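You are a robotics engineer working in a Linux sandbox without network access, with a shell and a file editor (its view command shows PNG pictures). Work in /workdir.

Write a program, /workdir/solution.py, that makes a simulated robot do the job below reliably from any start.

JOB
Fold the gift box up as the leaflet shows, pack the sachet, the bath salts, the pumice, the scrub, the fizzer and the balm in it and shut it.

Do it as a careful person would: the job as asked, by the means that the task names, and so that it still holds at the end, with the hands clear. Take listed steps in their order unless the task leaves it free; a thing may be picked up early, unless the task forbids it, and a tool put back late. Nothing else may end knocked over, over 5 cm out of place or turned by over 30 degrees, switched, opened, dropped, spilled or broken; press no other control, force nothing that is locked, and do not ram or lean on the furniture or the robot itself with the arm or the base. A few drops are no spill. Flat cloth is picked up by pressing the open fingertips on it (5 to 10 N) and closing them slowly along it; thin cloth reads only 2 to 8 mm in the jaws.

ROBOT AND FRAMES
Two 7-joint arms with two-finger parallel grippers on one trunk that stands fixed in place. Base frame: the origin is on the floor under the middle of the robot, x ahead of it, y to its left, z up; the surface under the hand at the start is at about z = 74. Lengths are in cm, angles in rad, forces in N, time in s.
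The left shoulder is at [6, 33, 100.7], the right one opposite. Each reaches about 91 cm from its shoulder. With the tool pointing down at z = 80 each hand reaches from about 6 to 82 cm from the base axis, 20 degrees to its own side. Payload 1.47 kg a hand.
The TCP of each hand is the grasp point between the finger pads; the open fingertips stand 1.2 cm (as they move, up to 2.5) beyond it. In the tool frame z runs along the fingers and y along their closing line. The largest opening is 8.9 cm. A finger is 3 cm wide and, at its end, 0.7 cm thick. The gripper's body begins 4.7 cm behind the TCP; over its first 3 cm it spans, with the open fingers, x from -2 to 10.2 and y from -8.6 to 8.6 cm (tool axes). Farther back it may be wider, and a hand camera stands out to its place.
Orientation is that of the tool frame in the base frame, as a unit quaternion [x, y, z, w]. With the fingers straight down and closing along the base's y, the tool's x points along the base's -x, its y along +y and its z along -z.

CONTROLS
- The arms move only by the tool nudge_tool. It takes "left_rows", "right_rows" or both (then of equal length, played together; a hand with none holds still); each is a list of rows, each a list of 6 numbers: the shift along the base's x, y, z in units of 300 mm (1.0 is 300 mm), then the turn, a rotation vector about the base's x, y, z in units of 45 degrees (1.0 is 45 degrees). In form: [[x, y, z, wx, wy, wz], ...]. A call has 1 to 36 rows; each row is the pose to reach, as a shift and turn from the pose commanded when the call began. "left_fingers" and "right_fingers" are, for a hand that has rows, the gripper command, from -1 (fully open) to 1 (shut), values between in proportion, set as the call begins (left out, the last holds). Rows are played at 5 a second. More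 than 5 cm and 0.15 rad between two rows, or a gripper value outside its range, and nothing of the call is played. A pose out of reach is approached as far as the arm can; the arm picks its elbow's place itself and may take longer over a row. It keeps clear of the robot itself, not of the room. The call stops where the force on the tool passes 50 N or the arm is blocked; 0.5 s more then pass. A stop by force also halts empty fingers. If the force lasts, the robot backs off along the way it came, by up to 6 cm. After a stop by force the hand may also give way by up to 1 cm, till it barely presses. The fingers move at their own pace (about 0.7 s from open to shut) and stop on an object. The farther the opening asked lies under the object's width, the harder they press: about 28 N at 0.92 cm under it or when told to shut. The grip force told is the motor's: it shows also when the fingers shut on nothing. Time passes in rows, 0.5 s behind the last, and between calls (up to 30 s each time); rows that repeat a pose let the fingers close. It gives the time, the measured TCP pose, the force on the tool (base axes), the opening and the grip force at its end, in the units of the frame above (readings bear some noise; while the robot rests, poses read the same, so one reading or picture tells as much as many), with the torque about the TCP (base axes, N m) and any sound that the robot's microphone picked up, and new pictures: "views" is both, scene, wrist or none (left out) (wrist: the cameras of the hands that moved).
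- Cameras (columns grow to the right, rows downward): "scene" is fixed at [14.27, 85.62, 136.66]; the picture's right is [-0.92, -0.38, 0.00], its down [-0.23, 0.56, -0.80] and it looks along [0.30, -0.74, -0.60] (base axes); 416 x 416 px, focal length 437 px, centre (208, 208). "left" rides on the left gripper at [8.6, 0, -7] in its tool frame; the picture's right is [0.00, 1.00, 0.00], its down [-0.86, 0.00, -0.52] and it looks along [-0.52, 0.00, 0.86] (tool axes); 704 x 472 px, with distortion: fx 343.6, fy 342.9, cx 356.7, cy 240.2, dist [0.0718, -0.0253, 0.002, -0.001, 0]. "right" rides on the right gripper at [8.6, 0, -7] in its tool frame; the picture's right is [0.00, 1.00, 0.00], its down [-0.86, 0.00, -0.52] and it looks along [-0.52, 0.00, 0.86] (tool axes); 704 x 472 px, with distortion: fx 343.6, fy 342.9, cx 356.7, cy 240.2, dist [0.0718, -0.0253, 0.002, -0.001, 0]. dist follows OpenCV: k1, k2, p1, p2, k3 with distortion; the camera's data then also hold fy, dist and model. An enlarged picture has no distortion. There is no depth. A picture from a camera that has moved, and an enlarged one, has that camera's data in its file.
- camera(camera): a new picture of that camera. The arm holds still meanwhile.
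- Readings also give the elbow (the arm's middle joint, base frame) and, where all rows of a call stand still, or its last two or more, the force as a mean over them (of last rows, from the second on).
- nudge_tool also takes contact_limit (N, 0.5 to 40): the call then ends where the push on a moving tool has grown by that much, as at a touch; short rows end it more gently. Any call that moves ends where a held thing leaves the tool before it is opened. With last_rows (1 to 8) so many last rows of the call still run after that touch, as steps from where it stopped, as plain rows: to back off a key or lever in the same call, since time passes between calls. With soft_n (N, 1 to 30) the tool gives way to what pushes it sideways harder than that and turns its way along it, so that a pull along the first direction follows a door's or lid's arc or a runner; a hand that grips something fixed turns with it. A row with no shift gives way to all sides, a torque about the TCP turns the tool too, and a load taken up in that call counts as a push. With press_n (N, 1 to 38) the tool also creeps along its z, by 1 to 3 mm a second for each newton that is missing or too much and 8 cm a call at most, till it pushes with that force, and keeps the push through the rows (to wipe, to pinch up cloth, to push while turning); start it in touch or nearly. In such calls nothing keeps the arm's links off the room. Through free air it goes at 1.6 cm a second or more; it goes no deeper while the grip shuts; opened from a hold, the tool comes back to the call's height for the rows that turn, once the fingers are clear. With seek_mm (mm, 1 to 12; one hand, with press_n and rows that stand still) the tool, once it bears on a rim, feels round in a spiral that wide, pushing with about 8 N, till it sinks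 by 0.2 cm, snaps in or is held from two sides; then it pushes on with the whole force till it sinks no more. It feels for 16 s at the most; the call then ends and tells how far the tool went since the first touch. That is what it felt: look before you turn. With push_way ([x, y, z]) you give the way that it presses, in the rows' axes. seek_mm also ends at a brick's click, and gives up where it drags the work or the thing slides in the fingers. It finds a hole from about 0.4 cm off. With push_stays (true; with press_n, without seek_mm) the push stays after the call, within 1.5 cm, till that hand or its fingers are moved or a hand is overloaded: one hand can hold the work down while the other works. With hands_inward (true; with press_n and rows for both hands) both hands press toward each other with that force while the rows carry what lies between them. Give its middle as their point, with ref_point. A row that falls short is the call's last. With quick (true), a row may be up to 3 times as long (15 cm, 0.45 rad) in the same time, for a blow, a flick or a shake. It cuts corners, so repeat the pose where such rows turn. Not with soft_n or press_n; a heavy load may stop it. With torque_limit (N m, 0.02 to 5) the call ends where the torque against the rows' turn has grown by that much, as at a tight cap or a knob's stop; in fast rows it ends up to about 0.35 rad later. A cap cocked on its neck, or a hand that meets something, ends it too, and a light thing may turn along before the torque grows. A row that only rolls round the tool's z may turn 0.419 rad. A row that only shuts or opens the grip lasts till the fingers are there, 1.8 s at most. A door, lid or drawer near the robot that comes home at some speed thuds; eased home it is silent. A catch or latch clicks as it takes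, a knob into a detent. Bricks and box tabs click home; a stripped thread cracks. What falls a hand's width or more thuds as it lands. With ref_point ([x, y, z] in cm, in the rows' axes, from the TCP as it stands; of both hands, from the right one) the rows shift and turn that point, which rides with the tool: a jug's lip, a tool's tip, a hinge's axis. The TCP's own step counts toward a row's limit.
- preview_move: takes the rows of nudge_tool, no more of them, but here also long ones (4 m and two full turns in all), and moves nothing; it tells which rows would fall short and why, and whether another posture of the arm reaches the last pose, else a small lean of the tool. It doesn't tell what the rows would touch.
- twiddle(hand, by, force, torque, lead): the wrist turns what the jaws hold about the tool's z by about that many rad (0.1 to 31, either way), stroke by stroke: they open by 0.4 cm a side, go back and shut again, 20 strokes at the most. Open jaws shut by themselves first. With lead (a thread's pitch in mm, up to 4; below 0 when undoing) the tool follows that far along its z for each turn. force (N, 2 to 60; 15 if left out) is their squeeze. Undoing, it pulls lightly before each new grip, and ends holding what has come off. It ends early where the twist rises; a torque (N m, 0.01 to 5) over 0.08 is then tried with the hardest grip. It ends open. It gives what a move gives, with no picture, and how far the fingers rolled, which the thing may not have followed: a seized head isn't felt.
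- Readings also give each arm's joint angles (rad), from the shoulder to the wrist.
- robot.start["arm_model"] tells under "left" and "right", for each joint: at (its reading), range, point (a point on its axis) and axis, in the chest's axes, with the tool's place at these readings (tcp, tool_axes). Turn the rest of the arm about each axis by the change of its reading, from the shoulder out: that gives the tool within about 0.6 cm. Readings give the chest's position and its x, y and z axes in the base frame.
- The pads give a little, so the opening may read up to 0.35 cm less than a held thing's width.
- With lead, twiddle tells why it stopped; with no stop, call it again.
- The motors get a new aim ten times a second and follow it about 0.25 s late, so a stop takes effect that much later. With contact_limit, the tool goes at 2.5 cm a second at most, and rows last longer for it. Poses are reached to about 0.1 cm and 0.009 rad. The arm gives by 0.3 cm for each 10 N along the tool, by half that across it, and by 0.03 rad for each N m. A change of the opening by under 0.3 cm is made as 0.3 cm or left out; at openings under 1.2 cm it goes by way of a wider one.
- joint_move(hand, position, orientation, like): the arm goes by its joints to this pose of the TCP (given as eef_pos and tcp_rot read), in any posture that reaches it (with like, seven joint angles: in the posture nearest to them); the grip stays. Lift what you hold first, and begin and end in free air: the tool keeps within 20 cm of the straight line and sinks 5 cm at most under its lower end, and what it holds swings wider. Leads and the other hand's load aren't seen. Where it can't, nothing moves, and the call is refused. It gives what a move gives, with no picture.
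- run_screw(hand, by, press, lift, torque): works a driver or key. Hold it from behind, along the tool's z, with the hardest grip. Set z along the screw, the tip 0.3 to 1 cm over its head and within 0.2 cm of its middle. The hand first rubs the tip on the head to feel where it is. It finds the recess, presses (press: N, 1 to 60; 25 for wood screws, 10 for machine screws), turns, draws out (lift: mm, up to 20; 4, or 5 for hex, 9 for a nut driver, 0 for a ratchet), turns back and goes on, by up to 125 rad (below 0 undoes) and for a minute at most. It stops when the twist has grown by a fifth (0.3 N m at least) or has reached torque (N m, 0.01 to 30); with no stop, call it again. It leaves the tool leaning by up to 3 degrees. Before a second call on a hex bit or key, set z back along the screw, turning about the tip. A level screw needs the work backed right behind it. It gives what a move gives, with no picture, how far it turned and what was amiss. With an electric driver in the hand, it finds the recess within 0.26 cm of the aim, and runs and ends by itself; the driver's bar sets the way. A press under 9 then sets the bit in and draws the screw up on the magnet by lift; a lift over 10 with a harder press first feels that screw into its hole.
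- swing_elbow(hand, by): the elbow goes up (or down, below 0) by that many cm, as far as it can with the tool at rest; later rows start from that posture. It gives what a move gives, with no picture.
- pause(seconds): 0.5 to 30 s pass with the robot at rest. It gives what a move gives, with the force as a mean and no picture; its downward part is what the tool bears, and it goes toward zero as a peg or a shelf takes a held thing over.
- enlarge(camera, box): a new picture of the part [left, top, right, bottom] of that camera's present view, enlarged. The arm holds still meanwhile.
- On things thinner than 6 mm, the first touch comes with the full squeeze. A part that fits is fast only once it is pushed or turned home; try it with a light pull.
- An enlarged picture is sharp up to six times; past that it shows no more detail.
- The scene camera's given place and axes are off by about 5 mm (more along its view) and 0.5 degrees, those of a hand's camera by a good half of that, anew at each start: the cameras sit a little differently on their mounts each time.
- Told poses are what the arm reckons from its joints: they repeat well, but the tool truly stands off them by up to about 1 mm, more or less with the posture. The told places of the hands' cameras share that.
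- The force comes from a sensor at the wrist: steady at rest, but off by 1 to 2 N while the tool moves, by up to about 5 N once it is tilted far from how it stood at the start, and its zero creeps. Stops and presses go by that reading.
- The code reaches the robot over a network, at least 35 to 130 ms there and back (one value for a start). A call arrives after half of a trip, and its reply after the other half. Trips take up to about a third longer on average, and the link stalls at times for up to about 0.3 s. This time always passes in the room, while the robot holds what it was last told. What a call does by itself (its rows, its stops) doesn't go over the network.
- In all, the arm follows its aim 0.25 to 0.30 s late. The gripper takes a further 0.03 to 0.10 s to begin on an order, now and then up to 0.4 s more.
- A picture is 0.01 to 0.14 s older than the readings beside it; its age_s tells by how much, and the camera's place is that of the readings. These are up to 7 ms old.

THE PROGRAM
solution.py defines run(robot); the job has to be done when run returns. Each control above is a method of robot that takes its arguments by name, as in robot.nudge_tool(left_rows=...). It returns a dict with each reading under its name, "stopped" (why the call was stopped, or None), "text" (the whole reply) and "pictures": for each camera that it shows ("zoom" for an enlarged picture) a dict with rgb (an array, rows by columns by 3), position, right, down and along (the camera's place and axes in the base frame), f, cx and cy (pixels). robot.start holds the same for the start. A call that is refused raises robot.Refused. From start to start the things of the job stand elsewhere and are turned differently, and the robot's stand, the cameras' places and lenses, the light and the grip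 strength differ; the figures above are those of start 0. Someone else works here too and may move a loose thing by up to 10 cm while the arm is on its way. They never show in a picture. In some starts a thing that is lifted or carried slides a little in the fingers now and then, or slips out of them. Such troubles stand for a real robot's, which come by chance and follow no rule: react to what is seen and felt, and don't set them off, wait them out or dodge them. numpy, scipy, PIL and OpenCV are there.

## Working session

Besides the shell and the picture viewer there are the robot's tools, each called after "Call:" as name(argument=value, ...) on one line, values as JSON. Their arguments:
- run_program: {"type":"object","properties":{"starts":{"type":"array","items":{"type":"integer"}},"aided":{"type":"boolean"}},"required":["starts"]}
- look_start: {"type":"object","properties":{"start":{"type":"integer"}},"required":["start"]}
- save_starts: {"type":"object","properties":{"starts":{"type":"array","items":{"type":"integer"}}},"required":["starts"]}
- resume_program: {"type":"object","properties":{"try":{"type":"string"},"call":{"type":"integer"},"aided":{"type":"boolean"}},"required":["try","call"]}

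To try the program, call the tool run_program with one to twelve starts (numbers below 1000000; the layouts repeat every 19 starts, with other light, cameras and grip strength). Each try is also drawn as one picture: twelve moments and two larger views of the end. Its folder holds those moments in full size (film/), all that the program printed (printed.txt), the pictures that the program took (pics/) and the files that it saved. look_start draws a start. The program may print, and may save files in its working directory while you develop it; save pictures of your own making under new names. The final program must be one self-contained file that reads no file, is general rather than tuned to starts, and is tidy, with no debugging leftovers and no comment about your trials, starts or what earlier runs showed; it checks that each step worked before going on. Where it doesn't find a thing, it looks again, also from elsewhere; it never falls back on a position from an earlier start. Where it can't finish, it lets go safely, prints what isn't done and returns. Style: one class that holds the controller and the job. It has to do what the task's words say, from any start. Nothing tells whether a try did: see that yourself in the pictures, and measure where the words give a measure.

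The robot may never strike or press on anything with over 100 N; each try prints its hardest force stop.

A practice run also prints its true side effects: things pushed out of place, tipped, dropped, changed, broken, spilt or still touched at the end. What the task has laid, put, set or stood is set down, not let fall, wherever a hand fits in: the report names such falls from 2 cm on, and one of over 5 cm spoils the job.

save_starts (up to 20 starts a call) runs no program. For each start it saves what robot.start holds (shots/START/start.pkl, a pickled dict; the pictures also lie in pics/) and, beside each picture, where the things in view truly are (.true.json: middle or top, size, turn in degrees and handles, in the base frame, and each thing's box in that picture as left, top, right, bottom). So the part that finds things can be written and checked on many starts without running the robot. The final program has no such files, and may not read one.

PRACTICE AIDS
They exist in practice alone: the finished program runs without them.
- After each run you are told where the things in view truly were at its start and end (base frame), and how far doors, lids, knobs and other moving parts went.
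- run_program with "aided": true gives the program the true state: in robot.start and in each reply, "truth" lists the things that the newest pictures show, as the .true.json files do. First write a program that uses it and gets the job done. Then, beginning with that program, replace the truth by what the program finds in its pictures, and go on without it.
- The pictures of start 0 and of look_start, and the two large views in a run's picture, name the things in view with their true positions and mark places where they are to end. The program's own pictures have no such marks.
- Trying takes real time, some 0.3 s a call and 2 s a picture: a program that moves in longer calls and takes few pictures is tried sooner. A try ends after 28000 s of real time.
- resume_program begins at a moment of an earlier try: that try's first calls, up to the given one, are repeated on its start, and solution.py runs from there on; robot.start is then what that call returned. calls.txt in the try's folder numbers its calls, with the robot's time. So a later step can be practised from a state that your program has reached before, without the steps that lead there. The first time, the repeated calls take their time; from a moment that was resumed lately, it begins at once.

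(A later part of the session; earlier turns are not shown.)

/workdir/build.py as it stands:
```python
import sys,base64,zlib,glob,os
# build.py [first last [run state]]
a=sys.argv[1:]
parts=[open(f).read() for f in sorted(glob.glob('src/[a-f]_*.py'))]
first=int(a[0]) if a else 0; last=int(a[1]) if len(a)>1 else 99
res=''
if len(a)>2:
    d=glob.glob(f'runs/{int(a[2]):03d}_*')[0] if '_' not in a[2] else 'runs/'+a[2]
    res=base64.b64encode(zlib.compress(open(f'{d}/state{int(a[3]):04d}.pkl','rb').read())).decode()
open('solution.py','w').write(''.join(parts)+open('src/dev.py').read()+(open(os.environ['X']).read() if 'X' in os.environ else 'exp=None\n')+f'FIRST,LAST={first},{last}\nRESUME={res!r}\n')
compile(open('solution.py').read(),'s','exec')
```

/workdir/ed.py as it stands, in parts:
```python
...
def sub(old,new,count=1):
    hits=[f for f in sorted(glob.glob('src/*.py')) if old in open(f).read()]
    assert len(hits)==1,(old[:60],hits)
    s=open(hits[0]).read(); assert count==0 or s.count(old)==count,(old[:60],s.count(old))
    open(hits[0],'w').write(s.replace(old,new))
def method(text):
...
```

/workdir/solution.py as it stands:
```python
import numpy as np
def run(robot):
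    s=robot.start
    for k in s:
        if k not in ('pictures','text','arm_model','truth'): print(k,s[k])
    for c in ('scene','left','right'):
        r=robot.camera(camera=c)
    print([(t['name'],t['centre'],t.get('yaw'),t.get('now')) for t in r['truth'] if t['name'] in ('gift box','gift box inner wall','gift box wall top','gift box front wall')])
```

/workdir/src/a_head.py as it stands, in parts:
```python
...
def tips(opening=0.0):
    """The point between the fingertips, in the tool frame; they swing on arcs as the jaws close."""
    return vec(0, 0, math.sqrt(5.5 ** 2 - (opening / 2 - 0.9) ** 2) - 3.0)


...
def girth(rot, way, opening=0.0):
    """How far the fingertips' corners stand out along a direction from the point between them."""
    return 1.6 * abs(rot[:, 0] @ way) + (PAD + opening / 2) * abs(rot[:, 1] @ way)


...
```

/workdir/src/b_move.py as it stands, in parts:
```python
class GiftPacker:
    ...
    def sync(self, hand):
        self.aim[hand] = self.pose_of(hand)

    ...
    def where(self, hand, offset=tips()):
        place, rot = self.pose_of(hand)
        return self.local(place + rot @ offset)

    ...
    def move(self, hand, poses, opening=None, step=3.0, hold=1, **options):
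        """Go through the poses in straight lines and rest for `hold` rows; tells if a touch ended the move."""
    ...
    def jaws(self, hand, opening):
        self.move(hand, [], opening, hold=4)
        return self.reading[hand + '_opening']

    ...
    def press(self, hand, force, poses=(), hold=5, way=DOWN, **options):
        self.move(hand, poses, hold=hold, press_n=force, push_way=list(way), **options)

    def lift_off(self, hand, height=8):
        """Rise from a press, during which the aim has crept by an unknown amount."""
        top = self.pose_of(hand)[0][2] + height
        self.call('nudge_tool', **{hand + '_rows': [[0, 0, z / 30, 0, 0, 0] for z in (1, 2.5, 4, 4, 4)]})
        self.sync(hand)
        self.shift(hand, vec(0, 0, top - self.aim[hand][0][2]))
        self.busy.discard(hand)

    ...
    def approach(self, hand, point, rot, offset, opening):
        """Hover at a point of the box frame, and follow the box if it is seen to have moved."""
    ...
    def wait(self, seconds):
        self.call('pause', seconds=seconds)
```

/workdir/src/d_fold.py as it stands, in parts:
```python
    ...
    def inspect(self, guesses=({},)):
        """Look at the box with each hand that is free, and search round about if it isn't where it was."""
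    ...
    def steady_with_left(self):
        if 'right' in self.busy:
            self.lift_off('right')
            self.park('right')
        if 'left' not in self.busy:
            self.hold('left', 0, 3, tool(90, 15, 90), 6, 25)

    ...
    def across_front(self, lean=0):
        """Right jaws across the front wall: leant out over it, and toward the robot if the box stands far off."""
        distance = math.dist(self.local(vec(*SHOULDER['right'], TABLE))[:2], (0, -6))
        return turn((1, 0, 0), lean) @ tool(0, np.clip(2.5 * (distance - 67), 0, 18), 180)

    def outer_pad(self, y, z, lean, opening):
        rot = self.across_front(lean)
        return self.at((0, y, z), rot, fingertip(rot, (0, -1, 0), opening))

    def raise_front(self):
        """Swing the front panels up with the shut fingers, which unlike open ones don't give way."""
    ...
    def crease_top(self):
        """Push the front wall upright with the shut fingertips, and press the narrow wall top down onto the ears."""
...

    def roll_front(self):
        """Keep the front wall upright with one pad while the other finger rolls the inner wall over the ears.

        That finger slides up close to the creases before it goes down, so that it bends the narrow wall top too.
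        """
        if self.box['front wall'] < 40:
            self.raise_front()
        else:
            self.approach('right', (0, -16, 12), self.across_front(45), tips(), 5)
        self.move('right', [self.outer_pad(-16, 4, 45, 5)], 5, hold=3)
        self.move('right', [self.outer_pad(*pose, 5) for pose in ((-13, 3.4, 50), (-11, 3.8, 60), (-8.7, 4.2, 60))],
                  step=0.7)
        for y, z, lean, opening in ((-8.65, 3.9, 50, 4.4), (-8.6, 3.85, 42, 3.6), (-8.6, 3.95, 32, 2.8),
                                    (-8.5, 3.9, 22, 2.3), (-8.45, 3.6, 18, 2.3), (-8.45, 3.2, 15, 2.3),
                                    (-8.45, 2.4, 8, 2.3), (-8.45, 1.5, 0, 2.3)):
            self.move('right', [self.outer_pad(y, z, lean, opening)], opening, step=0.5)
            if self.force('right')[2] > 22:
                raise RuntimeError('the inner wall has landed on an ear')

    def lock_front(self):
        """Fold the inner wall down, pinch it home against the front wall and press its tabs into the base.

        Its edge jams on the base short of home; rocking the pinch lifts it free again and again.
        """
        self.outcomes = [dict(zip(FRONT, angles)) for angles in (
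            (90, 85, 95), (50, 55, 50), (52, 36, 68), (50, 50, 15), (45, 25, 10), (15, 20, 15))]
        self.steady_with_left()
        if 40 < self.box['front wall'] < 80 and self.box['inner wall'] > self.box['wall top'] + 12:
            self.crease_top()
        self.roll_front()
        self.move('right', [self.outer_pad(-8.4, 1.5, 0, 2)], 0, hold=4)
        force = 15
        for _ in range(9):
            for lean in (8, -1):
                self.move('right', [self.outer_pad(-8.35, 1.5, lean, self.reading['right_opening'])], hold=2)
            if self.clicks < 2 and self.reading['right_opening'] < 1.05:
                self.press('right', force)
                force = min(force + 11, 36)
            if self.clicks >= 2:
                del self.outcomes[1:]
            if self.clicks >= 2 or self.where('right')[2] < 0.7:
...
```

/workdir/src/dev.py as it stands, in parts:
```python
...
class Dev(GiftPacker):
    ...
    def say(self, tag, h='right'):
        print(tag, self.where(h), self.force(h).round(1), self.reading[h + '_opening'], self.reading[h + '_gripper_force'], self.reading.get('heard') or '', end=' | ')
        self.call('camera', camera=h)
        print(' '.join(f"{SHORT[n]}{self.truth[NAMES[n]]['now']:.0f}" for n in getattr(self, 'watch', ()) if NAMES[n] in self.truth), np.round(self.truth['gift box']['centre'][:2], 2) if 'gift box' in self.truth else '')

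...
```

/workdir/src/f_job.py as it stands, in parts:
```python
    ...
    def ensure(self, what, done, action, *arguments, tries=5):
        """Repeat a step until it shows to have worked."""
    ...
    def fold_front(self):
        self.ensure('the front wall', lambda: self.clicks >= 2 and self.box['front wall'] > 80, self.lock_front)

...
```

Call:
resume_program(try="109_start437", call=449, aided=true)

```text
start 437: the program ran to its end; ended at 692 s after 3 calls; force stops 0; side effects: gift box is still touched; gift box front is still touched; picture: runs/111_start437/film.png
truly, at the start (base frame, cm): gift box middle [38.0, 16.4, 74.1], turned 2.0 degrees; sachet middle [53.0, -29.7, 75.6], turned -125.0 degrees; gift box inside top [38.0, 16.6, 74.3], turned 2.0 degrees; bath salts middle [33.9, -25.4, 75.7], turned -134.0 degrees; pumice middle [46.2, -24.1, 75.5], turned -129.0 degrees; scrub middle [39.3, -18.7, 75.6], turned -137.0 degrees; fizzer middle [47.5, -36.5, 75.6], turned -129.0 degrees; balm middle [40.7, -31.0, 75.4], turned -119.0 degrees; gift box inner wall middle [38.6, 0.4, 74.1], turned to 0.0 degrees (shut 90.0, open 0.0); gift box right front ear middle [50.4, 6.1, 74.1], turned to -0.0 degrees (shut 90.0, open 0.0); gift box wall top middle [38.5, 3.1, 74.1], turned to -0.0 degrees (shut 90.0, open 0.0); gift box front wall middle [38.4, 5.8, 74.1], turned to -0.0 degrees (shut 90.0, open 0.0); gift box leaflet middle [65.7, 12.9, 87.3], turned -95.0 degrees; gift box right side middle [50.1, 16.8, 74.1], turned to 0.0 degrees (shut 90.0, open 0.0); gift box left front ear middle [26.4, 5.2, 74.1], turned to -0.0 degrees (shut 90.0, open 0.0); pink toiletry tray middle [43.5, -27.5, 74.6], turned -129.0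 degrees
truly, at the end (base frame, cm): gift box middle [37.1, 20.1, 74.1], turned -2.0 degrees; sachet middle [53.0, -29.7, 75.6], turned -125.0 degrees; gift box inside top [37.1, 20.3, 74.3], turned -2.0 degrees; bath salts middle [33.9, -25.4, 75.7], turned -134.0 degrees; pumice middle [46.2, -24.1, 75.5], turned -129.0 degrees; scrub middle [39.3, -18.7, 75.6], turned -137.0 degrees; fizzer middle [47.5, -36.5, 75.6], turned -129.0 degrees; balm middle [40.7, -31.0, 75.4], turned -119.0 degrees; gift box inner wall middle [36.7, 12.7, 76.8], turned to 102.7 degrees (shut 90.0, open 0.0); gift box wall top middle [36.7, 12.3, 79.0], turned to 76.2 degrees (shut 90.0, open 0.0); gift box front wall middle [36.7, 12.0, 76.6], turned to 89.6 degrees (shut 90.0, open 0.0); gift box back wall middle [37.5, 30.7, 74.2], turned to 0.0 degrees (shut 90.0, open 0.0); gift box left back ear middle [30.5, 28.3, 76.5], turned to 87.3 degrees (shut 90.0, open 0.0); gift box right back ear middle [44.4, 27.9, 76.6], turned to 85.4 degrees (shut 90.0, open 0.0); gift box right side middle [46.8, 19.7, 76.6], turned to 88.6 degrees (shut 90.0, open 0.0); gift box left side middle [27.5, 20.5, 76.6], turned to 91.6 degrees (shut 90.0, open 0.0)
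truly, parts that move: gift box inner wall turns from 90 (shut) to 0 (open) degrees: 0 at the start, 0 to 123.3 on the way, 102.7 at the end; gift box right front ear turns from 90 (shut) to 0 (open) degrees: -0 at the start, -28.4 to 144.6 on the way, 89.6 at the end; gift box wall top turns from 90 (shut) to 0 (open) degrees: -0 at the start, -0 to 93.5 on the way, 76.2 at the end; gift box front wall turns from 90 (shut) to 0 (open) degrees: -0 at the start, -0 to 91 on the way, 89.6 at the end; gift box right side turns from 90 (shut) to 0 (open) degrees: 0 at the start, 0 to 146.9 on the way, 88.6 at the end; gift box left front ear turns from 90 (shut) to 0 (open) degrees: -0 at the start, -64.5 to 151.4 on the way, 89.6 at the end; gift box lid turns from 90 (shut) to 0 (open) degrees: 0 at the start, 0 to 0 on the way, -0 at the end; gift box back wall turns from 90 (shut) to 0 (open) degrees: -0 at the start, -0 to 0.1 on the way, 0 at the end
stopped None
time_s 691.6
left_eef_pos [37.26, 23.56, 76.57]
left_tcp_rot [0.715, 0.688, -0.096, 0.085]
left_contact_force [-5.4, 0.1, 23.7]
left_still pressing with 25
left_moment [0.25, 0.52, 0.01]
left_opening 6.24
left_gripper_force 8.7
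left_joint angles [0.461, -0.002, -0.23, 2.754, 0.648, 0.429, 1.166]
left_elbow [11.12, 31.8, 129.98]
right_eef_pos [36.66, 13.14, 78.08]
right_tcp_rot [1.0, -0.02, -0.001, 0.001]
right_contact_force [-1.0, -2.5, 0.9]
right_moment [-0.01, -0.05, -0.02]
right_opening 2.36
right_gripper_force 0.4
right_joint angles [-1.133, -1.318, 1.709, 1.784, 1.347, 1.391, 0.304]
right_elbow [-1.4, -4.89, 107.28]
right joints allow a turn about the tool's z of [2.618, -4.014]
chest position [-0.04, -0.0, 100.7]
chest axes [[1.0, 0.0, 0.0004], [0.0, 1.0, 0.0002], [-0.0004, -0.0002, 1.0]]
[('gift box', [37.1, 20.1, 74.1], -2.0, None), ('gift box inner wall', [36.7, 12.7, 76.8], None, 102.7), ('gift box wall top', [36.7, 12.3, 79.0], None, 76.2), ('gift box front wall', [36.7, 12.0, 76.6], None, 89.6)]
```

Call:
resume_program(try="109_start437", call=450, aided=true)

```text
start 437: the program ran to its end; ended at 693 s after 3 calls; force stops 1, the hardest at 50 N; side effects: gift box is still touched; gift box front is still touched; gift box inner is still touched; picture: runs/112_start437/film.png
truly, at the start (base frame, cm): gift box middle [38.0, 16.4, 74.1], turned 2.0 degrees; sachet middle [53.0, -29.7, 75.6], turned -125.0 degrees; gift box inside top [38.0, 16.6, 74.3], turned 2.0 degrees; bath salts middle [33.9, -25.4, 75.7], turned -134.0 degrees; pumice middle [46.2, -24.1, 75.5], turned -129.0 degrees; scrub middle [39.3, -18.7, 75.6], turned -137.0 degrees; fizzer middle [47.5, -36.5, 75.6], turned -129.0 degrees; balm middle [40.7, -31.0, 75.4], turned -119.0 degrees; gift box inner wall middle [38.6, 0.4, 74.1], turned to 0.0 degrees (shut 90.0, open 0.0); gift box right front ear middle [50.4, 6.1, 74.1], turned to -0.0 degrees (shut 90.0, open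 0.0); gift box wall top middle [38.5, 3.1, 74.1], turned to -0.0 degrees (shut 90.0, open 0.0); gift box front wall middle [38.4, 5.8, 74.1], turned to -0.0 degrees (shut 90.0, open 0.0); gift box leaflet middle [65.7, 12.9, 87.3], turned -95.0 degrees; gift box right side middle [50.1, 16.8, 74.1], turned to 0.0 degrees (shut 90.0, open 0.0); gift box left front ear middle [26.4, 5.2, 74.1], turned to -0.0 degrees (shut 90.0, open 0.0); pink toiletry tray middle [43.5, -27.5, 74.6], turned -129.0 degrees
truly, at the end (base frame, cm): gift box middle [37.1, 20.5, 74.2], turned -3.0 degrees; sachet middle [53.0, -29.7, 75.6], turned -125.0 degrees; gift box inside top [37.1, 20.7, 74.3], turned -3.0 degrees; bath salts middle [33.9, -25.4, 75.7], turned -134.0 degrees; pumice middle [46.2, -24.1, 75.5], turned -129.0 degrees; scrub middle [39.3, -18.7, 75.6], turned -137.0 degrees; fizzer middle [47.5, -36.5, 75.6], turned -129.0 degrees; balm middle [40.7, -31.0, 75.4], turned -119.0 degrees; gift box wall top middle [36.8, 12.7, 79.0], turned to 75.9 degrees (shut 90.0, open 0.0); gift box inner wall middle [36.8, 13.0, 76.7], turned to 104.4 degrees (shut 90.0, open 0.0); gift box front wall middle [36.8, 12.4, 76.6], turned to 90.3 degrees (shut 90.0, open 0.0); gift box back wall middle [37.6, 31.1, 74.1], turned to 0.0 degrees (shut 90.0, open 0.0); gift box right back ear middle [44.5, 28.2, 76.6], turned to 85.3 degrees (shut 90.0, open 0.0); gift box left back ear middle [30.6, 28.8, 76.5], turned to 87.2 degrees (shut 90.0, open 0.0); gift box right side middle [46.8, 20.1, 76.6], turned to 88.7 degrees (shut 90.0, open 0.0); gift box left side middle [27.6, 20.9, 76.6], turned to 91.6 degrees (shut 90.0, open 0.0)
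truly, parts that move: gift box inner wall turns from 90 (shut) to 0 (open) degrees: 0 at the start, 0 to 104.5 on the way, 104.4 at the end; gift box right front ear turns from 90 (shut) to 0 (open) degrees: -0 at the start, -0 to -0 on the way, -0 at the end; gift box wall top turns from 90 (shut) to 0 (open) degrees: -0 at the start, -0 to 76.2 on the way, 75.9 at the end; gift box front wall turns from 90 (shut) to 0 (open) degrees: -0 at the start, -0 to 90.3 on the way, 90.3 at the end; gift box right side turns from 90 (shut) to 0 (open) degrees: 0 at the start, 0 to 88.7 on the way, 88.7 at the end; gift box left front ear turns from 90 (shut) to 0 (open) degrees: -0 at the start, -0 to -0 on the way, -0 at the end; gift box back wall turns from 90 (shut) to 0 (open) degrees: 0 at the start, 0 to 0 on the way, 0 at the end; gift box left back ear turns from 90 (shut) to 0 (open) degrees: 87.3 at the start, 87.2 to 87.3 on the way, 87.2 at the end
stopped stopped in row 1 (left hand): the force on the tool passed its limit at 50 N (the readings are from after the stop); the commanded pose is now the measured one
time_s 692.5
left_eef_pos [37.37, 23.67, 76.67]
left_tcp_rot [0.714, 0.689, -0.094, 0.082]
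left_contact_force [-0.7, 0.9, 3.8]
left_moment [0.04, -0.01, 0.06]
left_opening 5.96
left_gripper_force 1.0
left_joint angles [0.459, -0.005, -0.232, 2.752, 0.623, 0.433, 1.189]
left_elbow [11.02, 31.9, 129.98]
right_eef_pos [36.69, 12.83, 78.04]
right_tcp_rot [1.0, -0.022, -0.002, 0.003]
right_contact_force [-0.2, -0.8, -0.3]
right_moment [0.1, -0.14, -0.03]
right_opening 0.92
right_gripper_force 27.1
right_joint angles [-1.129, -1.318, 1.707, 1.791, 1.344, 1.391, 0.304]
right_elbow [-1.5, -4.99, 107.28]
right joints allow a turn about the tool's z of [2.618, -4.014]
chest position [-0.01, 0.02, 100.7]
chest axes [[1.0, 0.0, 0.0001], [0.0, 1.0, 0.0], [-0.0001, 0.0, 1.0]]
stops so far 1, the hardest at 50 N
stopped in row 1 (left hand) the force on the tool passed its limit at 50 N (the readings are from after the stop); the commanded pose is now the measured one
[('gift box', [37.1, 20.5, 74.2], -3.0, None), ('gift box wall top', [36.8, 12.7, 79.0], None, 75.9), ('gift box inner wall', [36.8, 13.0, 76.7], None, 104.4), ('gift box front wall', [36.8, 12.4, 76.6], None, 90.3)]
```

```bash
cd /workdir && ls runs/110_start437/*.pkl | grep state | tail -2; cat > x.py <<'E'
def exp(j):
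    for h in SHOULDER: j.sync(h)
    j.box.update({'x':37.1,'y':20.1,'yaw':-2.2,'front wall':90,'wall top':80,'inner wall':100}); j.clicks=0
    j.busy={'left'}; j.watch=FRONT
    j.say('start')
    for o in (1.9,1.5,1.2,0):
        try: j.move('right',[j.outer_pad(-8.4,1.5,0,max(o,0.9))],o,hold=3)
        except RuntimeError as e: print(e)
        j.say(f'o{o} L{j.force("left")}')
    force=15
    for i in range(6):
        for lean in (8,-1):
            j.move('right',[j.outer_pad(-8.35,1.5,lean,j.reading['right_opening'])],hold=2); j.say(f'lean{lean} L{j.force("left")[2]:.0f}')
        if j.clicks<2:
            j.press('right',force); j.say(f'press{force}'); force=min(force+11,36)
        if j.clicks>=2 or j.where('right')[2]<0.7: break
E
X=x.py python3 build.py 0 0 110_start437 297
```

```text
runs/110_start437/state0287.pkl
runs/110_start437/state0297.pkl
```

Call:
resume_program(try="109_start437", call=449, aided=true)

```text
start 437: the program ran to its end; ended at 714 s after 31 calls; force stops 0; side effects: gift box is still touched; gift box front is still touched; gift box inner is still touched; picture: runs/113_start437/film.png
truly, at the start (base frame, cm): gift box middle [38.0, 16.4, 74.1], turned 2.0 degrees; sachet middle [53.0, -29.7, 75.6], turned -125.0 degrees; gift box inside top [38.0, 16.6, 74.3], turned 2.0 degrees; bath salts middle [33.9, -25.4, 75.7], turned -134.0 degrees; pumice middle [46.2, -24.1, 75.5], turned -129.0 degrees; scrub middle [39.3, -18.7, 75.6], turned -137.0 degrees; fizzer middle [47.5, -36.5, 75.6], turned -129.0 degrees; balm middle [40.7, -31.0, 75.4], turned -119.0 degrees; gift box inner wall middle [38.6, 0.4, 74.1], turned to 0.0 degrees (shut 90.0, open 0.0); gift box right front ear middle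 [50.4, 6.1, 74.1], turned to -0.0 degrees (shut 90.0, open 0.0); gift box wall top middle [38.5, 3.1, 74.1], turned to -0.0 degrees (shut 90.0, open 0.0); gift box front wall middle [38.4, 5.8, 74.1], turned to -0.0 degrees (shut 90.0, open 0.0); gift box leaflet middle [65.7, 12.9, 87.3], turned -95.0 degrees; gift box right side middle [50.1, 16.8, 74.1], turned to 0.0 degrees (shut 90.0, open 0.0); gift box left front ear middle [26.4, 5.2, 74.1], turned to -0.0 degrees (shut 90.0, open 0.0); pink toiletry tray middle [43.5, -27.5, 74.6], turned -129.0 degrees
truly, at the end (base frame, cm): gift box middle [37.2, 20.1, 74.1], turned -3.0 degrees; sachet middle [53.0, -29.7, 75.6], turned -125.0 degrees; gift box inside top [37.2, 20.3, 74.3], turned -3.0 degrees; bath salts middle [33.9, -25.4, 75.7], turned -134.0 degrees; pumice middle [46.2, -24.1, 75.5], turned -129.0 degrees; scrub middle [39.3, -18.7, 75.6], turned -137.0 degrees; fizzer middle [47.5, -36.5, 75.6], turned -129.0 degrees; balm middle [40.7, -31.0, 75.4], turned -119.0 degrees; gift box inner wall middle [36.8, 12.6, 76.7], turned to 100.2 degrees (shut 90.0, open 0.0); gift box front wall middle [36.8, 12.0, 76.6], turned to 90.4 degrees (shut 90.0, open 0.0); gift box wall top middle [36.8, 12.3, 79.0], turned to 80.3 degrees (shut 90.0, open 0.0); gift box back wall middle [37.6, 30.7, 74.2], turned to 0.0 degrees (shut 90.0, open 0.0); gift box left back ear middle [30.6, 28.3, 76.5], turned to 87.3 degrees (shut 90.0, open 0.0); gift box right back ear middle [44.5, 27.8, 76.6], turned to 85.4 degrees (shut 90.0, open 0.0); gift box left side middle [27.6, 20.5, 76.6], turned to 91.6 degrees (shut 90.0, open 0.0); gift box right side middle [46.9, 19.7, 76.6], turned to 88.8 degrees (shut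 90.0, open 0.0)
truly, parts that move: gift box inner wall turns from 90 (shut) to 0 (open) degrees: 0 at the start, 0 to 106.7 on the way, 100.2 at the end; gift box right front ear turns from 90 (shut) to 0 (open) degrees: -0 at the start, -0 to -0 on the way, -0 at the end; gift box wall top turns from 90 (shut) to 0 (open) degrees: -0 at the start, -0 to 80.3 on the way, 80.3 at the end; gift box front wall turns from 90 (shut) to 0 (open) degrees: -0 at the start, -0 to 90.5 on the way, 90.4 at the end; gift box right side turns from 90 (shut) to 0 (open) degrees: 0 at the start, 0 to 88.8 on the way, 88.8 at the end; gift box left front ear turns from 90 (shut) to 0 (open) degrees: -0 at the start, -0 to -0 on the way, -0 at the end; gift box back wall turns from 90 (shut) to 0 (open) degrees: 0 at the start, 0 to 0 on the way, 0 at the end; gift box left back ear turns from 90 (shut) to 0 (open) degrees: 87.3 at the start, 87.3 to 87.3 on the way, 87.3 at the end
start [-0.18 -6.98  1.56] [-0.9 -2.5  0.9] 2.36 0.4  | fwr90 wt76 iw103 [37.1 20.1]
o1.9 L[-5.33 -0.73 25.14] [-0.04 -7.43  1.56] [-0.5 -0.2 -0.3] 1.88 0.1  | fwr90 wt76 iw103 [37.1 20.1]
o1.5 L[-5.26 -0.74 25.19] [-0.04 -7.58  1.58] [-0.5 -0.2 -0.4] 1.48 0.2  | fwr90 wt76 iw103 [37.1 20.1]
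o1.2 L[-5.18 -0.73 25.1 ] [-0.02 -7.75  1.62] [-0.8  0.3 -0.4] 1.2 0.4  | fwr90 wt76 iw103 [37.1 20.1]
o0 L[-5.17 -0.87 25.13] [-0.01 -7.71  1.6 ] [ 1.3  3.7 -0.4] 0.92 27.7  | fwr90 wt76 iw104 [37.1 20.1]
lean8 L25 [-0.01 -7.61  1.62] [ 2.5  9.8 -0.4] 1.28 28.2  | fwr90 wt72 iw107 [37.1 20.1]
lean-1 L24 [-0.03 -7.74  1.58] [-1.3 -1.7  1.6] 0.92 28.6  | fwr90 wt74 iw106 [37.1 20.1]
press15 [ 0.   -7.71  1.58] [-5.9 -6.4 13. ] 0.96 27.9  | fwr90 wt74 iw106 [37.1 20.1]
lean8 L24 [ 0.02 -7.57  1.58] [-1.3  5.  11.3] 1.28 28.0  | fwr90 wt73 iw105 [37.1 20.1]
lean-1 L24 [ 0.04 -7.72  1.5 ] [-4.6 -4.5 11.9] 0.92 28.1  | fwr90 wt76 iw105 [37.1 20.1]
press26 [ 0.05 -7.71  1.5 ] [-9.  -8.1 24. ] 0.92 27.6  | fwr90 wt76 iw105 [37.1 20.1]
lean8 L26 [ 0.08 -7.56  1.4 ] [-4.5  2.6 22.3] 1.4 27.1  | fwr90 wt76 iw103 [37.1 20.1]
lean-1 L24 [ 0.09 -7.71  1.3 ] [-7.9 -8.8 22.6] 0.92 27.6  | fwr90 wt77 iw103 [37.1 20.1]
press36 [ 0.14 -7.71  1.15] [-10.9 -11.1  33.2] 0.92 27.9  | fwr90 wt78 iw102 [37.2 20.1]
lean8 L24 [ 0.19 -7.54  0.93] [-5.2  1.6 27. ] 1.44 26.4  | fwr90 wt80 iw100 [37.2 20.1]
lean-1 L24 [ 0.21 -7.71  0.82] [-9.8 -9.4 29.1] 0.92 27.8 click, click | fwr90 wt80 iw100 [37.2 20.1]
done 328 713.9
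```

```bash
cd /workdir && cat > x.py <<'E'
def exp(j):
    for h in SHOULDER: j.sync(h)
    j.box.update({'x':37.1,'y':20.1,'yaw':-2.2,'front wall':90,'wall top':80,'inner wall':100}); j.clicks=0
    j.busy={'left'}; j.watch=FRONT
    j.lift_off('right',6)
    j.move('right',[j.at((0,-7.5,7),j.across_front())],0,hold=3)
    j.move('right',[j.at((0,-7.5,5.5),j.across_front())]); j.say('over')
    for f in (8,15,22,28,35,35):
        j.press('right',f,hold=6); j.say(f'press{f}')
        if j.clicks>=2: break
    j.lift_off('right'); j.say('off')
E
X=x.py python3 build.py 0 0 110_start437 297
```

```text
(no output)
```

Call:
resume_program(try="109_start437", call=449, aided=true)

```text
start 437: the program ran to its end; ended at 703 s after 12 calls; force stops 0; side effects: gift box is still touched; picture: runs/114_start437/film.png
truly, at the start (base frame, cm): gift box middle [38.0, 16.4, 74.1], turned 2.0 degrees; sachet middle [53.0, -29.7, 75.6], turned -125.0 degrees; gift box inside top [38.0, 16.6, 74.3], turned 2.0 degrees; bath salts middle [33.9, -25.4, 75.7], turned -134.0 degrees; pumice middle [46.2, -24.1, 75.5], turned -129.0 degrees; scrub middle [39.3, -18.7, 75.6], turned -137.0 degrees; fizzer middle [47.5, -36.5, 75.6], turned -129.0 degrees; balm middle [40.7, -31.0, 75.4], turned -119.0 degrees; gift box inner wall middle [38.6, 0.4, 74.1], turned to 0.0 degrees (shut 90.0, open 0.0); gift box right front ear middle [50.4, 6.1, 74.1], turned to -0.0 degrees (shut 90.0, open 0.0); gift box wall top middle [38.5, 3.1, 74.1], turned to -0.0 degrees (shut 90.0, open 0.0); gift box front wall middle [38.4, 5.8, 74.1], turned to -0.0 degrees (shut 90.0, open 0.0); gift box leaflet middle [65.7, 12.9, 87.3], turned -95.0 degrees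; gift box right side middle [50.1, 16.8, 74.1], turned to 0.0 degrees (shut 90.0, open 0.0); gift box left front ear middle [26.4, 5.2, 74.1], turned to -0.0 degrees (shut 90.0, open 0.0); pink toiletry tray middle [43.5, -27.5, 74.6], turned -129.0 degrees
truly, at the end (base frame, cm): gift box middle [37.1, 20.1, 74.1], turned -2.0 degrees; sachet middle [53.0, -29.7, 75.6], turned -125.0 degrees; gift box inside top [37.1, 20.3, 74.3], turned -2.0 degrees; bath salts middle [33.9, -25.4, 75.7], turned -134.0 degrees; pumice middle [46.2, -24.1, 75.5], turned -129.0 degrees; scrub middle [39.3, -18.7, 75.6], turned -137.0 degrees; fizzer middle [47.5, -36.5, 75.6], turned -129.0 degrees; balm middle [40.7, -31.0, 75.4], turned -119.0 degrees; gift box back wall middle [37.6, 30.7, 74.2], turned to 0.0 degrees (shut 90.0, open 0.0); gift box left back ear middle [30.6, 28.3, 76.5], turned to 87.3 degrees (shut 90.0, open 0.0); gift box right back ear middle [44.5, 27.9, 76.6], turned to 85.4 degrees (shut 90.0, open 0.0); gift box left side middle [27.6, 20.5, 76.6], turned to 91.6 degrees (shut 90.0, open 0.0); gift box right side middle [46.8, 19.7, 76.6], turned to 88.8 degrees (shut 90.0, open 0.0); gift box wall top middle [36.8, 12.3, 79.0], turned to 80.1 degrees (shut 90.0, open 0.0); gift box inner wall middle [36.8, 12.7, 76.7], turned to 98.9 degrees (shut 90.0, open 0.0); gift box front wall middle [36.8, 11.9, 76.6], turned to 89.5 degrees (shut 90.0, open 0.0)
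truly, parts that move: gift box inner wall turns from 90 (shut) to 0 (open) degrees: 0 at the start, 0 to 103.5 on the way, 98.9 at the end; gift box right front ear turns from 90 (shut) to 0 (open) degrees: -0 at the start, -0 to -0 on the way, -0 at the end; gift box wall top turns from 90 (shut) to 0 (open) degrees: -0 at the start, -0 to 80.1 on the way, 80.1 at the end; gift box front wall turns from 90 (shut) to 0 (open) degrees: -0 at the start, -0 to 90.5 on the way, 89.5 at the end; gift box right side turns from 90 (shut) to 0 (open) degrees: 0 at the start, 0 to 88.8 on the way, 88.8 at the end; gift box left front ear turns from 90 (shut) to 0 (open) degrees: -0 at the start, -0 to -0 on the way, -0 at the end; gift box back wall turns from 90 (shut) to 0 (open) degrees: 0 at the start, 0 to 0 on the way, 0 at the end; gift box left back ear turns from 90 (shut) to 0 (open) degrees: 87.3 at the start, 87.3 to 87.3 on the way, 87.3 at the end
over [ 0.02 -7.49  5.5 ] [-0.3 -0.3 -0.5] 0.0 20.9  | fwr90 wt75 iw104 [37.1 20.1]
press8 [ 0.01 -7.43  5.18] [-2.9 -1.2  6.1] 0.0 21.7  | fwr90 wt79 iw100 [37.1 20.1]
press15 [ 0.01 -7.36  5.13] [-5.3 -2.5 14. ] 0.0 22.3 click, click | fwr90 wt80 iw99 [37.1 20.1]
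off [ 0.04 -7.5  13.19] [-0.4 -0.1 -0.5] 0.0 21.4  | fwr90 wt80 iw99 [37.1 20.1]
done 309 703.1
```

```bash
cd /workdir && cat > e10.py <<'E'
from ed import *
method('''
    def roll_front(self):
        """Keep the front wall upright with one pad while the other finger rolls the inner wall over the ears.

        That finger slides up close to the creases before it goes down, so that it bends the narrow wall top too.
        """
        if self.box['front wall'] < 40:
            self.raise_front()
        else:
            if self.box['front wall'] < 80 and self.box['inner wall'] > self.box['wall top'] + 12:
                self.crease_top()
            self.approach('right', (0, -16, 12), self.across_front(45), tips(), 5)
        self.move('right', [self.outer_pad(-16, 4, 45, 5)], 5, hold=3)
        self.move('right', [self.outer_pad(*pose, 5) for pose in ((-13, 3.4, 50), (-11, 3.8, 60), (-8.7, 4.2, 60))],
                  step=0.7)
        for y, z, lean, opening in ((-8.65, 3.9, 50, 4.4), (-8.6, 3.85, 42, 3.6), (-8.6, 3.95, 32, 2.8),
                                    (-8.5, 3.9, 22, 2.3), (-8.45, 3.6, 18, 2.3), (-8.45, 3.2, 15, 2.3),
                                    (-8.45, 2.4, 8, 2.3), (-8.45, 1.5, 0, 2.3)):
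            self.move('right', [self.outer_pad(y, z, lean, opening)], opening, step=0.5)
            if self.force('right')[2] > 22:
                raise RuntimeError('the inner wall has landed on an ear')

    def pinch_home(self):
        """Pinch the inner wall against the front wall and press its tabs into the base till both have clicked.

        Its edge jams on the base short of home; rocking the pinch lifts it free again and again.
        """
        self.move('right', [self.outer_pad(-8.4, 1.5, 0, 2)], 0, hold=4)
        force = 15
        for _ in range(9):
            for lean in (8, -1):
                self.move('right', [self.outer_pad(-8.35, 1.5, lean, self.reading['right_opening'])], hold=2)
            if self.clicks < 2 and self.reading['right_opening'] < 1.05:
                self.press('right', force)
                force = min(force + 11, 36)
            if self.clicks >= 2 or self.where('right')[2] < 0.7:
                break
        if force > 15:
            self.press('right', 2, hold=8)
        self.jaws('right', 2.2)
        self.lift_off('right')

    def press_tabs(self):
        """Press on top of a front wall that stands by itself although its tabs have not clicked."""
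        rot = self.across_front()
        self.approach('right', (0, -7.5, 9), rot, tips(), 0)
        self.move('right', [self.at((0, -7.5, 5.5 + girth(rot, (0, 0, 1))), rot)], step=1.5)
        for force in (9, 18, 30):
            if self.clicks < 2:
                self.press('right', force, hold=6)
        self.lift_off('right')

    def lock_front(self):
        self.outcomes = [dict(zip(FRONT, angles)) for angles in (
            (90, 85, 95), (50, 55, 50), (52, 36, 68), (50, 50, 15), (45, 25, 10), (15, 20, 15))]
        self.steady_with_left()
        if self.box['front wall'] > 80:
            self.press_tabs()
        if self.clicks < 2:
            self.roll_front()
            self.pinch_home()
        if self.clicks >= 2:
            del self.outcomes[1:]
        self.lift_off('left')
        self.inspect(self.outcomes)
''')
sub("""        self.ensure('the front wall', lambda: self.clicks >= 2 and self.box['front wall'] > 80, self.lock_front)""",
"""        self.ensure('the front wall', lambda: self.clicks >= 2 and self.box['front wall'] > 80, self.lock_front,
                    tries=7)""")
E
python3 e10.py && cat > x.py <<'E'
def exp(j):
    for h in SHOULDER: j.sync(h)
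    j.box.update({'x':37.1,'y':20.1,'yaw':-2.2,'front wall':90,'wall top':85,'inner wall':95}); j.clicks=0
    j.busy=set(); j.inspect()
E
X=x.py python3 build.py 3 4 110_start437 297
```

```text
(no output)
```

Call:
resume_program(try="109_start437", call=427, aided=true)

```text
start 437: the program ran to its end; ended at 699 s after 36 calls; force stops 0; side effects: none; picture: runs/115_start437/film.png
truly, at the start (base frame, cm): gift box middle [38.0, 16.4, 74.1], turned 2.0 degrees; sachet middle [53.0, -29.7, 75.6], turned -125.0 degrees; gift box inside top [38.0, 16.6, 74.3], turned 2.0 degrees; bath salts middle [33.9, -25.4, 75.7], turned -134.0 degrees; pumice middle [46.2, -24.1, 75.5], turned -129.0 degrees; scrub middle [39.3, -18.7, 75.6], turned -137.0 degrees; fizzer middle [47.5, -36.5, 75.6], turned -129.0 degrees; balm middle [40.7, -31.0, 75.4], turned -119.0 degrees; gift box inner wall middle [38.6, 0.4, 74.1], turned to 0.0 degrees (shut 90.0, open 0.0); gift box right front ear middle [50.4, 6.1, 74.1], turned to -0.0 degrees (shut 90.0, open 0.0); gift box wall top middle [38.5, 3.1, 74.1], turned to -0.0 degrees (shut 90.0, open 0.0); gift box front wall middle [38.4, 5.8, 74.1], turned to -0.0 degrees (shut 90.0, open 0.0); gift box leaflet middle [65.7, 12.9, 87.3], turned -95.0 degrees; gift box right side middle [50.1, 16.8, 74.1], turned to 0.0 degrees (shut 90.0, open 0.0); gift box left front ear middle [26.4, 5.2, 74.1], turned to -0.0 degrees (shut 90.0, open 0.0); pink toiletry tray middle [43.5, -27.5, 74.6], turned -129.0 degrees
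truly, at the end (base frame, cm): gift box middle [37.0, 20.1, 74.2], turned -2.0 degrees; sachet middle [53.0, -29.7, 75.6], turned -125.0 degrees; gift box inside top [37.0, 20.3, 74.3], turned -2.0 degrees; bath salts middle [33.9, -25.4, 75.7], turned -134.0 degrees; pumice middle [46.2, -24.1, 75.5], turned -129.0 degrees; scrub middle [39.3, -18.7, 75.6], turned -137.0 degrees; fizzer middle [47.5, -36.5, 75.6], turned -129.0 degrees; balm middle [40.7, -31.0, 75.4], turned -119.0 degrees; gift box wall top middle [36.7, 12.3, 79.0], turned to 80.0 degrees (shut 90.0, open 0.0); gift box right front ear middle [43.5, 12.0, 76.6], turned to 89.6 degrees (shut 90.0, open 0.0); gift box left back ear middle [30.5, 28.3, 76.5], turned to 87.3 degrees (shut 90.0, open 0.0); gift box front wall middle [36.7, 11.9, 76.6], turned to 89.5 degrees (shut 90.0, open 0.0); gift box inner wall middle [36.7, 12.6, 76.7], turned to 99.0 degrees (shut 90.0, open 0.0); gift box right back ear middle [44.4, 27.9, 76.6], turned to 85.4 degrees (shut 90.0, open 0.0); gift box back wall middle [37.5, 30.7, 74.2], turned to 0.0 degrees (shut 90.0, open 0.0); gift box left side middle [27.5, 20.5, 76.6], turned to 91.6 degrees (shut 90.0, open 0.0)
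truly, parts that move: gift box inner wall turns from 90 (shut) to 0 (open) degrees: 0 at the start, 0 to 123.3 on the way, 99 at the end; gift box right front ear turns from 90 (shut) to 0 (open) degrees: -0 at the start, -28.4 to 144.6 on the way, 89.6 at the end; gift box wall top turns from 90 (shut) to 0 (open) degrees: -0 at the start, -0 to 93.5 on the way, 80 at the end; gift box front wall turns from 90 (shut) to 0 (open) degrees: -0 at the start, -0 to 91 on the way, 89.5 at the end; gift box right side turns from 90 (shut) to 0 (open) degrees: 0 at the start, 0 to 146.9 on the way, 88.8 at the end; gift box left front ear turns from 90 (shut) to 0 (open) degrees: -0 at the start, -64.5 to 151.4 on the way, 89.6 at the end; gift box lid turns from 90 (shut) to 0 (open) degrees: 0 at the start, 0 to 0 on the way, -0 at the end; gift box back wall turns from 90 (shut) to 0 (open) degrees: -0 at the start, -0 to 0.1 on the way, 0 at the end
done 333 698.8
```

```bash
cd /workdir && grep -n "HEARD\|STOP" runs/115_start437/log.txt; cat > x.py <<'E'
def exp(j):
    for h in SHOULDER: j.sync(h)
    j.box.update({'x':37.1,'y':20.1,'yaw':-2.2,'front wall':90,'wall top':85,'inner wall':95}); j.clicks=0
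    j.busy=set(); j.inspect(); j.watch=FRONT; j.say('start')
    j.wait(30); j.say('30s')
    j.steady_with_left(); j.press_tabs(); j.say(f'pressed clicks {j.clicks}')
    j.wait(30); j.say('30s')
E
X=x.py python3 build.py 0 0 110_start437 297
```

```text
24:321 t686 HEARD click, click
28:324 t690 STOP stopped in row 4 (left hand): the held thing left the tool; the commanded pose is now the measured one
```

Call:
resume_program(try="109_start437", call=549, aided=true)

```text
start 437: the program ran to its end; ended at 918 s after 34 calls; force stops 2, the hardest at 50 N; side effects: gift box is still touched; picture: runs/116_start437/film.png
truly, at the start (base frame, cm): gift box middle [38.0, 16.4, 74.1], turned 2.0 degrees; sachet middle [53.0, -29.7, 75.6], turned -125.0 degrees; gift box inside top [38.0, 16.6, 74.3], turned 2.0 degrees; bath salts middle [33.9, -25.4, 75.7], turned -134.0 degrees; pumice middle [46.2, -24.1, 75.5], turned -129.0 degrees; scrub middle [39.3, -18.7, 75.6], turned -137.0 degrees; fizzer middle [47.5, -36.5, 75.6], turned -129.0 degrees; balm middle [40.7, -31.0, 75.4], turned -119.0 degrees; gift box inner wall middle [38.6, 0.4, 74.1], turned to 0.0 degrees (shut 90.0, open 0.0); gift box right front ear middle [50.4, 6.1, 74.1], turned to -0.0 degrees (shut 90.0, open 0.0); gift box wall top middle [38.5, 3.1, 74.1], turned to -0.0 degrees (shut 90.0, open 0.0); gift box front wall middle [38.4, 5.8, 74.1], turned to -0.0 degrees (shut 90.0, open 0.0); gift box leaflet middle [65.7, 12.9, 87.3], turned -95.0 degrees; gift box right side middle [50.1, 16.8, 74.1], turned to 0.0 degrees (shut 90.0, open 0.0); gift box left front ear middle [26.4, 5.2, 74.1], turned to -0.0 degrees (shut 90.0, open 0.0); pink toiletry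 tray middle [43.5, -27.5, 74.6], turned -129.0 degrees
truly, at the end (base frame, cm): gift box middle [37.7, 20.7, 74.1], turned -3.0 degrees; sachet middle [53.0, -29.7, 75.6], turned -125.0 degrees; gift box inside top [37.7, 20.8, 74.3], turned -3.0 degrees; bath salts middle [33.9, -25.4, 75.7], turned -134.0 degrees; pumice middle [46.2, -24.1, 75.5], turned -129.0 degrees; scrub middle [39.3, -18.7, 75.6], turned -137.0 degrees; fizzer middle [47.5, -36.5, 75.6], turned -129.0 degrees; balm middle [40.7, -31.0, 75.4], turned -119.0 degrees; gift box back wall middle [38.3, 31.2, 74.2], turned to 0.0 degrees (shut 90.0, open 0.0); gift box left back ear middle [31.3, 29.0, 76.5], turned to 87.1 degrees (shut 90.0, open 0.0); gift box right back ear middle [45.2, 28.3, 76.6], turned to 85.2 degrees (shut 90.0, open 0.0); gift box left side middle [28.1, 21.2, 76.6], turned to 91.4 degrees (shut 90.0, open 0.0); gift box right side middle [47.4, 20.1, 76.6], turned to 89.3 degrees (shut 90.0, open 0.0); gift box wall top middle [37.2, 12.8, 79.0], turned to 88.9 degrees (shut 90.0, open 0.0); gift box inner wall middle [37.3, 13.2, 76.6], turned to 90.3 degrees (shut 90.0, open 0.0); gift box front wall middle [37.2, 12.5, 76.6], turned to 89.4 degrees (shut 90.0, open 0.0)
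truly, parts that move: gift box inner wall turns from 90 (shut) to 0 (open) degrees: 0 at the start, 0 to 108.6 on the way, 90.3 at the end; gift box right front ear turns from 90 (shut) to 0 (open) degrees: -0 at the start, -0 to 90.1 on the way, 89.6 at the end; gift box wall top turns from 90 (shut) to 0 (open) degrees: -0 at the start, -0 to 89.9 on the way, 88.9 at the end; gift box front wall turns from 90 (shut) to 0 (open) degrees: -0 at the start, -0 to 90.6 on the way, 89.4 at the end; gift box right side turns from 90 (shut) to 0 (open) degrees: 0 at the start, 0 to 89.3 on the way, 89.3 at the end; gift box left front ear turns from 90 (shut) to 0 (open) degrees: -0 at the start, -0 to 90.3 on the way, 89.6 at the end; gift box back wall turns from 90 (shut) to 0 (open) degrees: 0 at the start, 0 to 0.1 on the way, 0 at the end; gift box left back ear turns from 90 (shut) to 0 (open) degrees: 87.3 at the start, 87.1 to 87.3 on the way, 87.1 at the end
start [  7.12 -18.98  18.64] [ 0.1 -0.3 -0.5] 2.24 0.1  | fwr90 wt78 iw101 [37.5 20.7]
30s [  7.12 -18.96  18.64] [ 0.1 -0.4 -0.5] 2.24 0.0  | fwr90 wt78 iw101 [37.5 20.7]
pressed clicks 0 [-0.07 -7.6  13.08] [-0.1 -0.6 -1. ] 0.0 20.6  | fwr89 wt89 iw90 [37.6 20.7]
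30s [-0.06 -7.6  13.04] [-0.  -0.6 -0.8] 0.0 20.5  | fwr89 wt89 iw90 [37.7 20.7]
done 331 917.6
```

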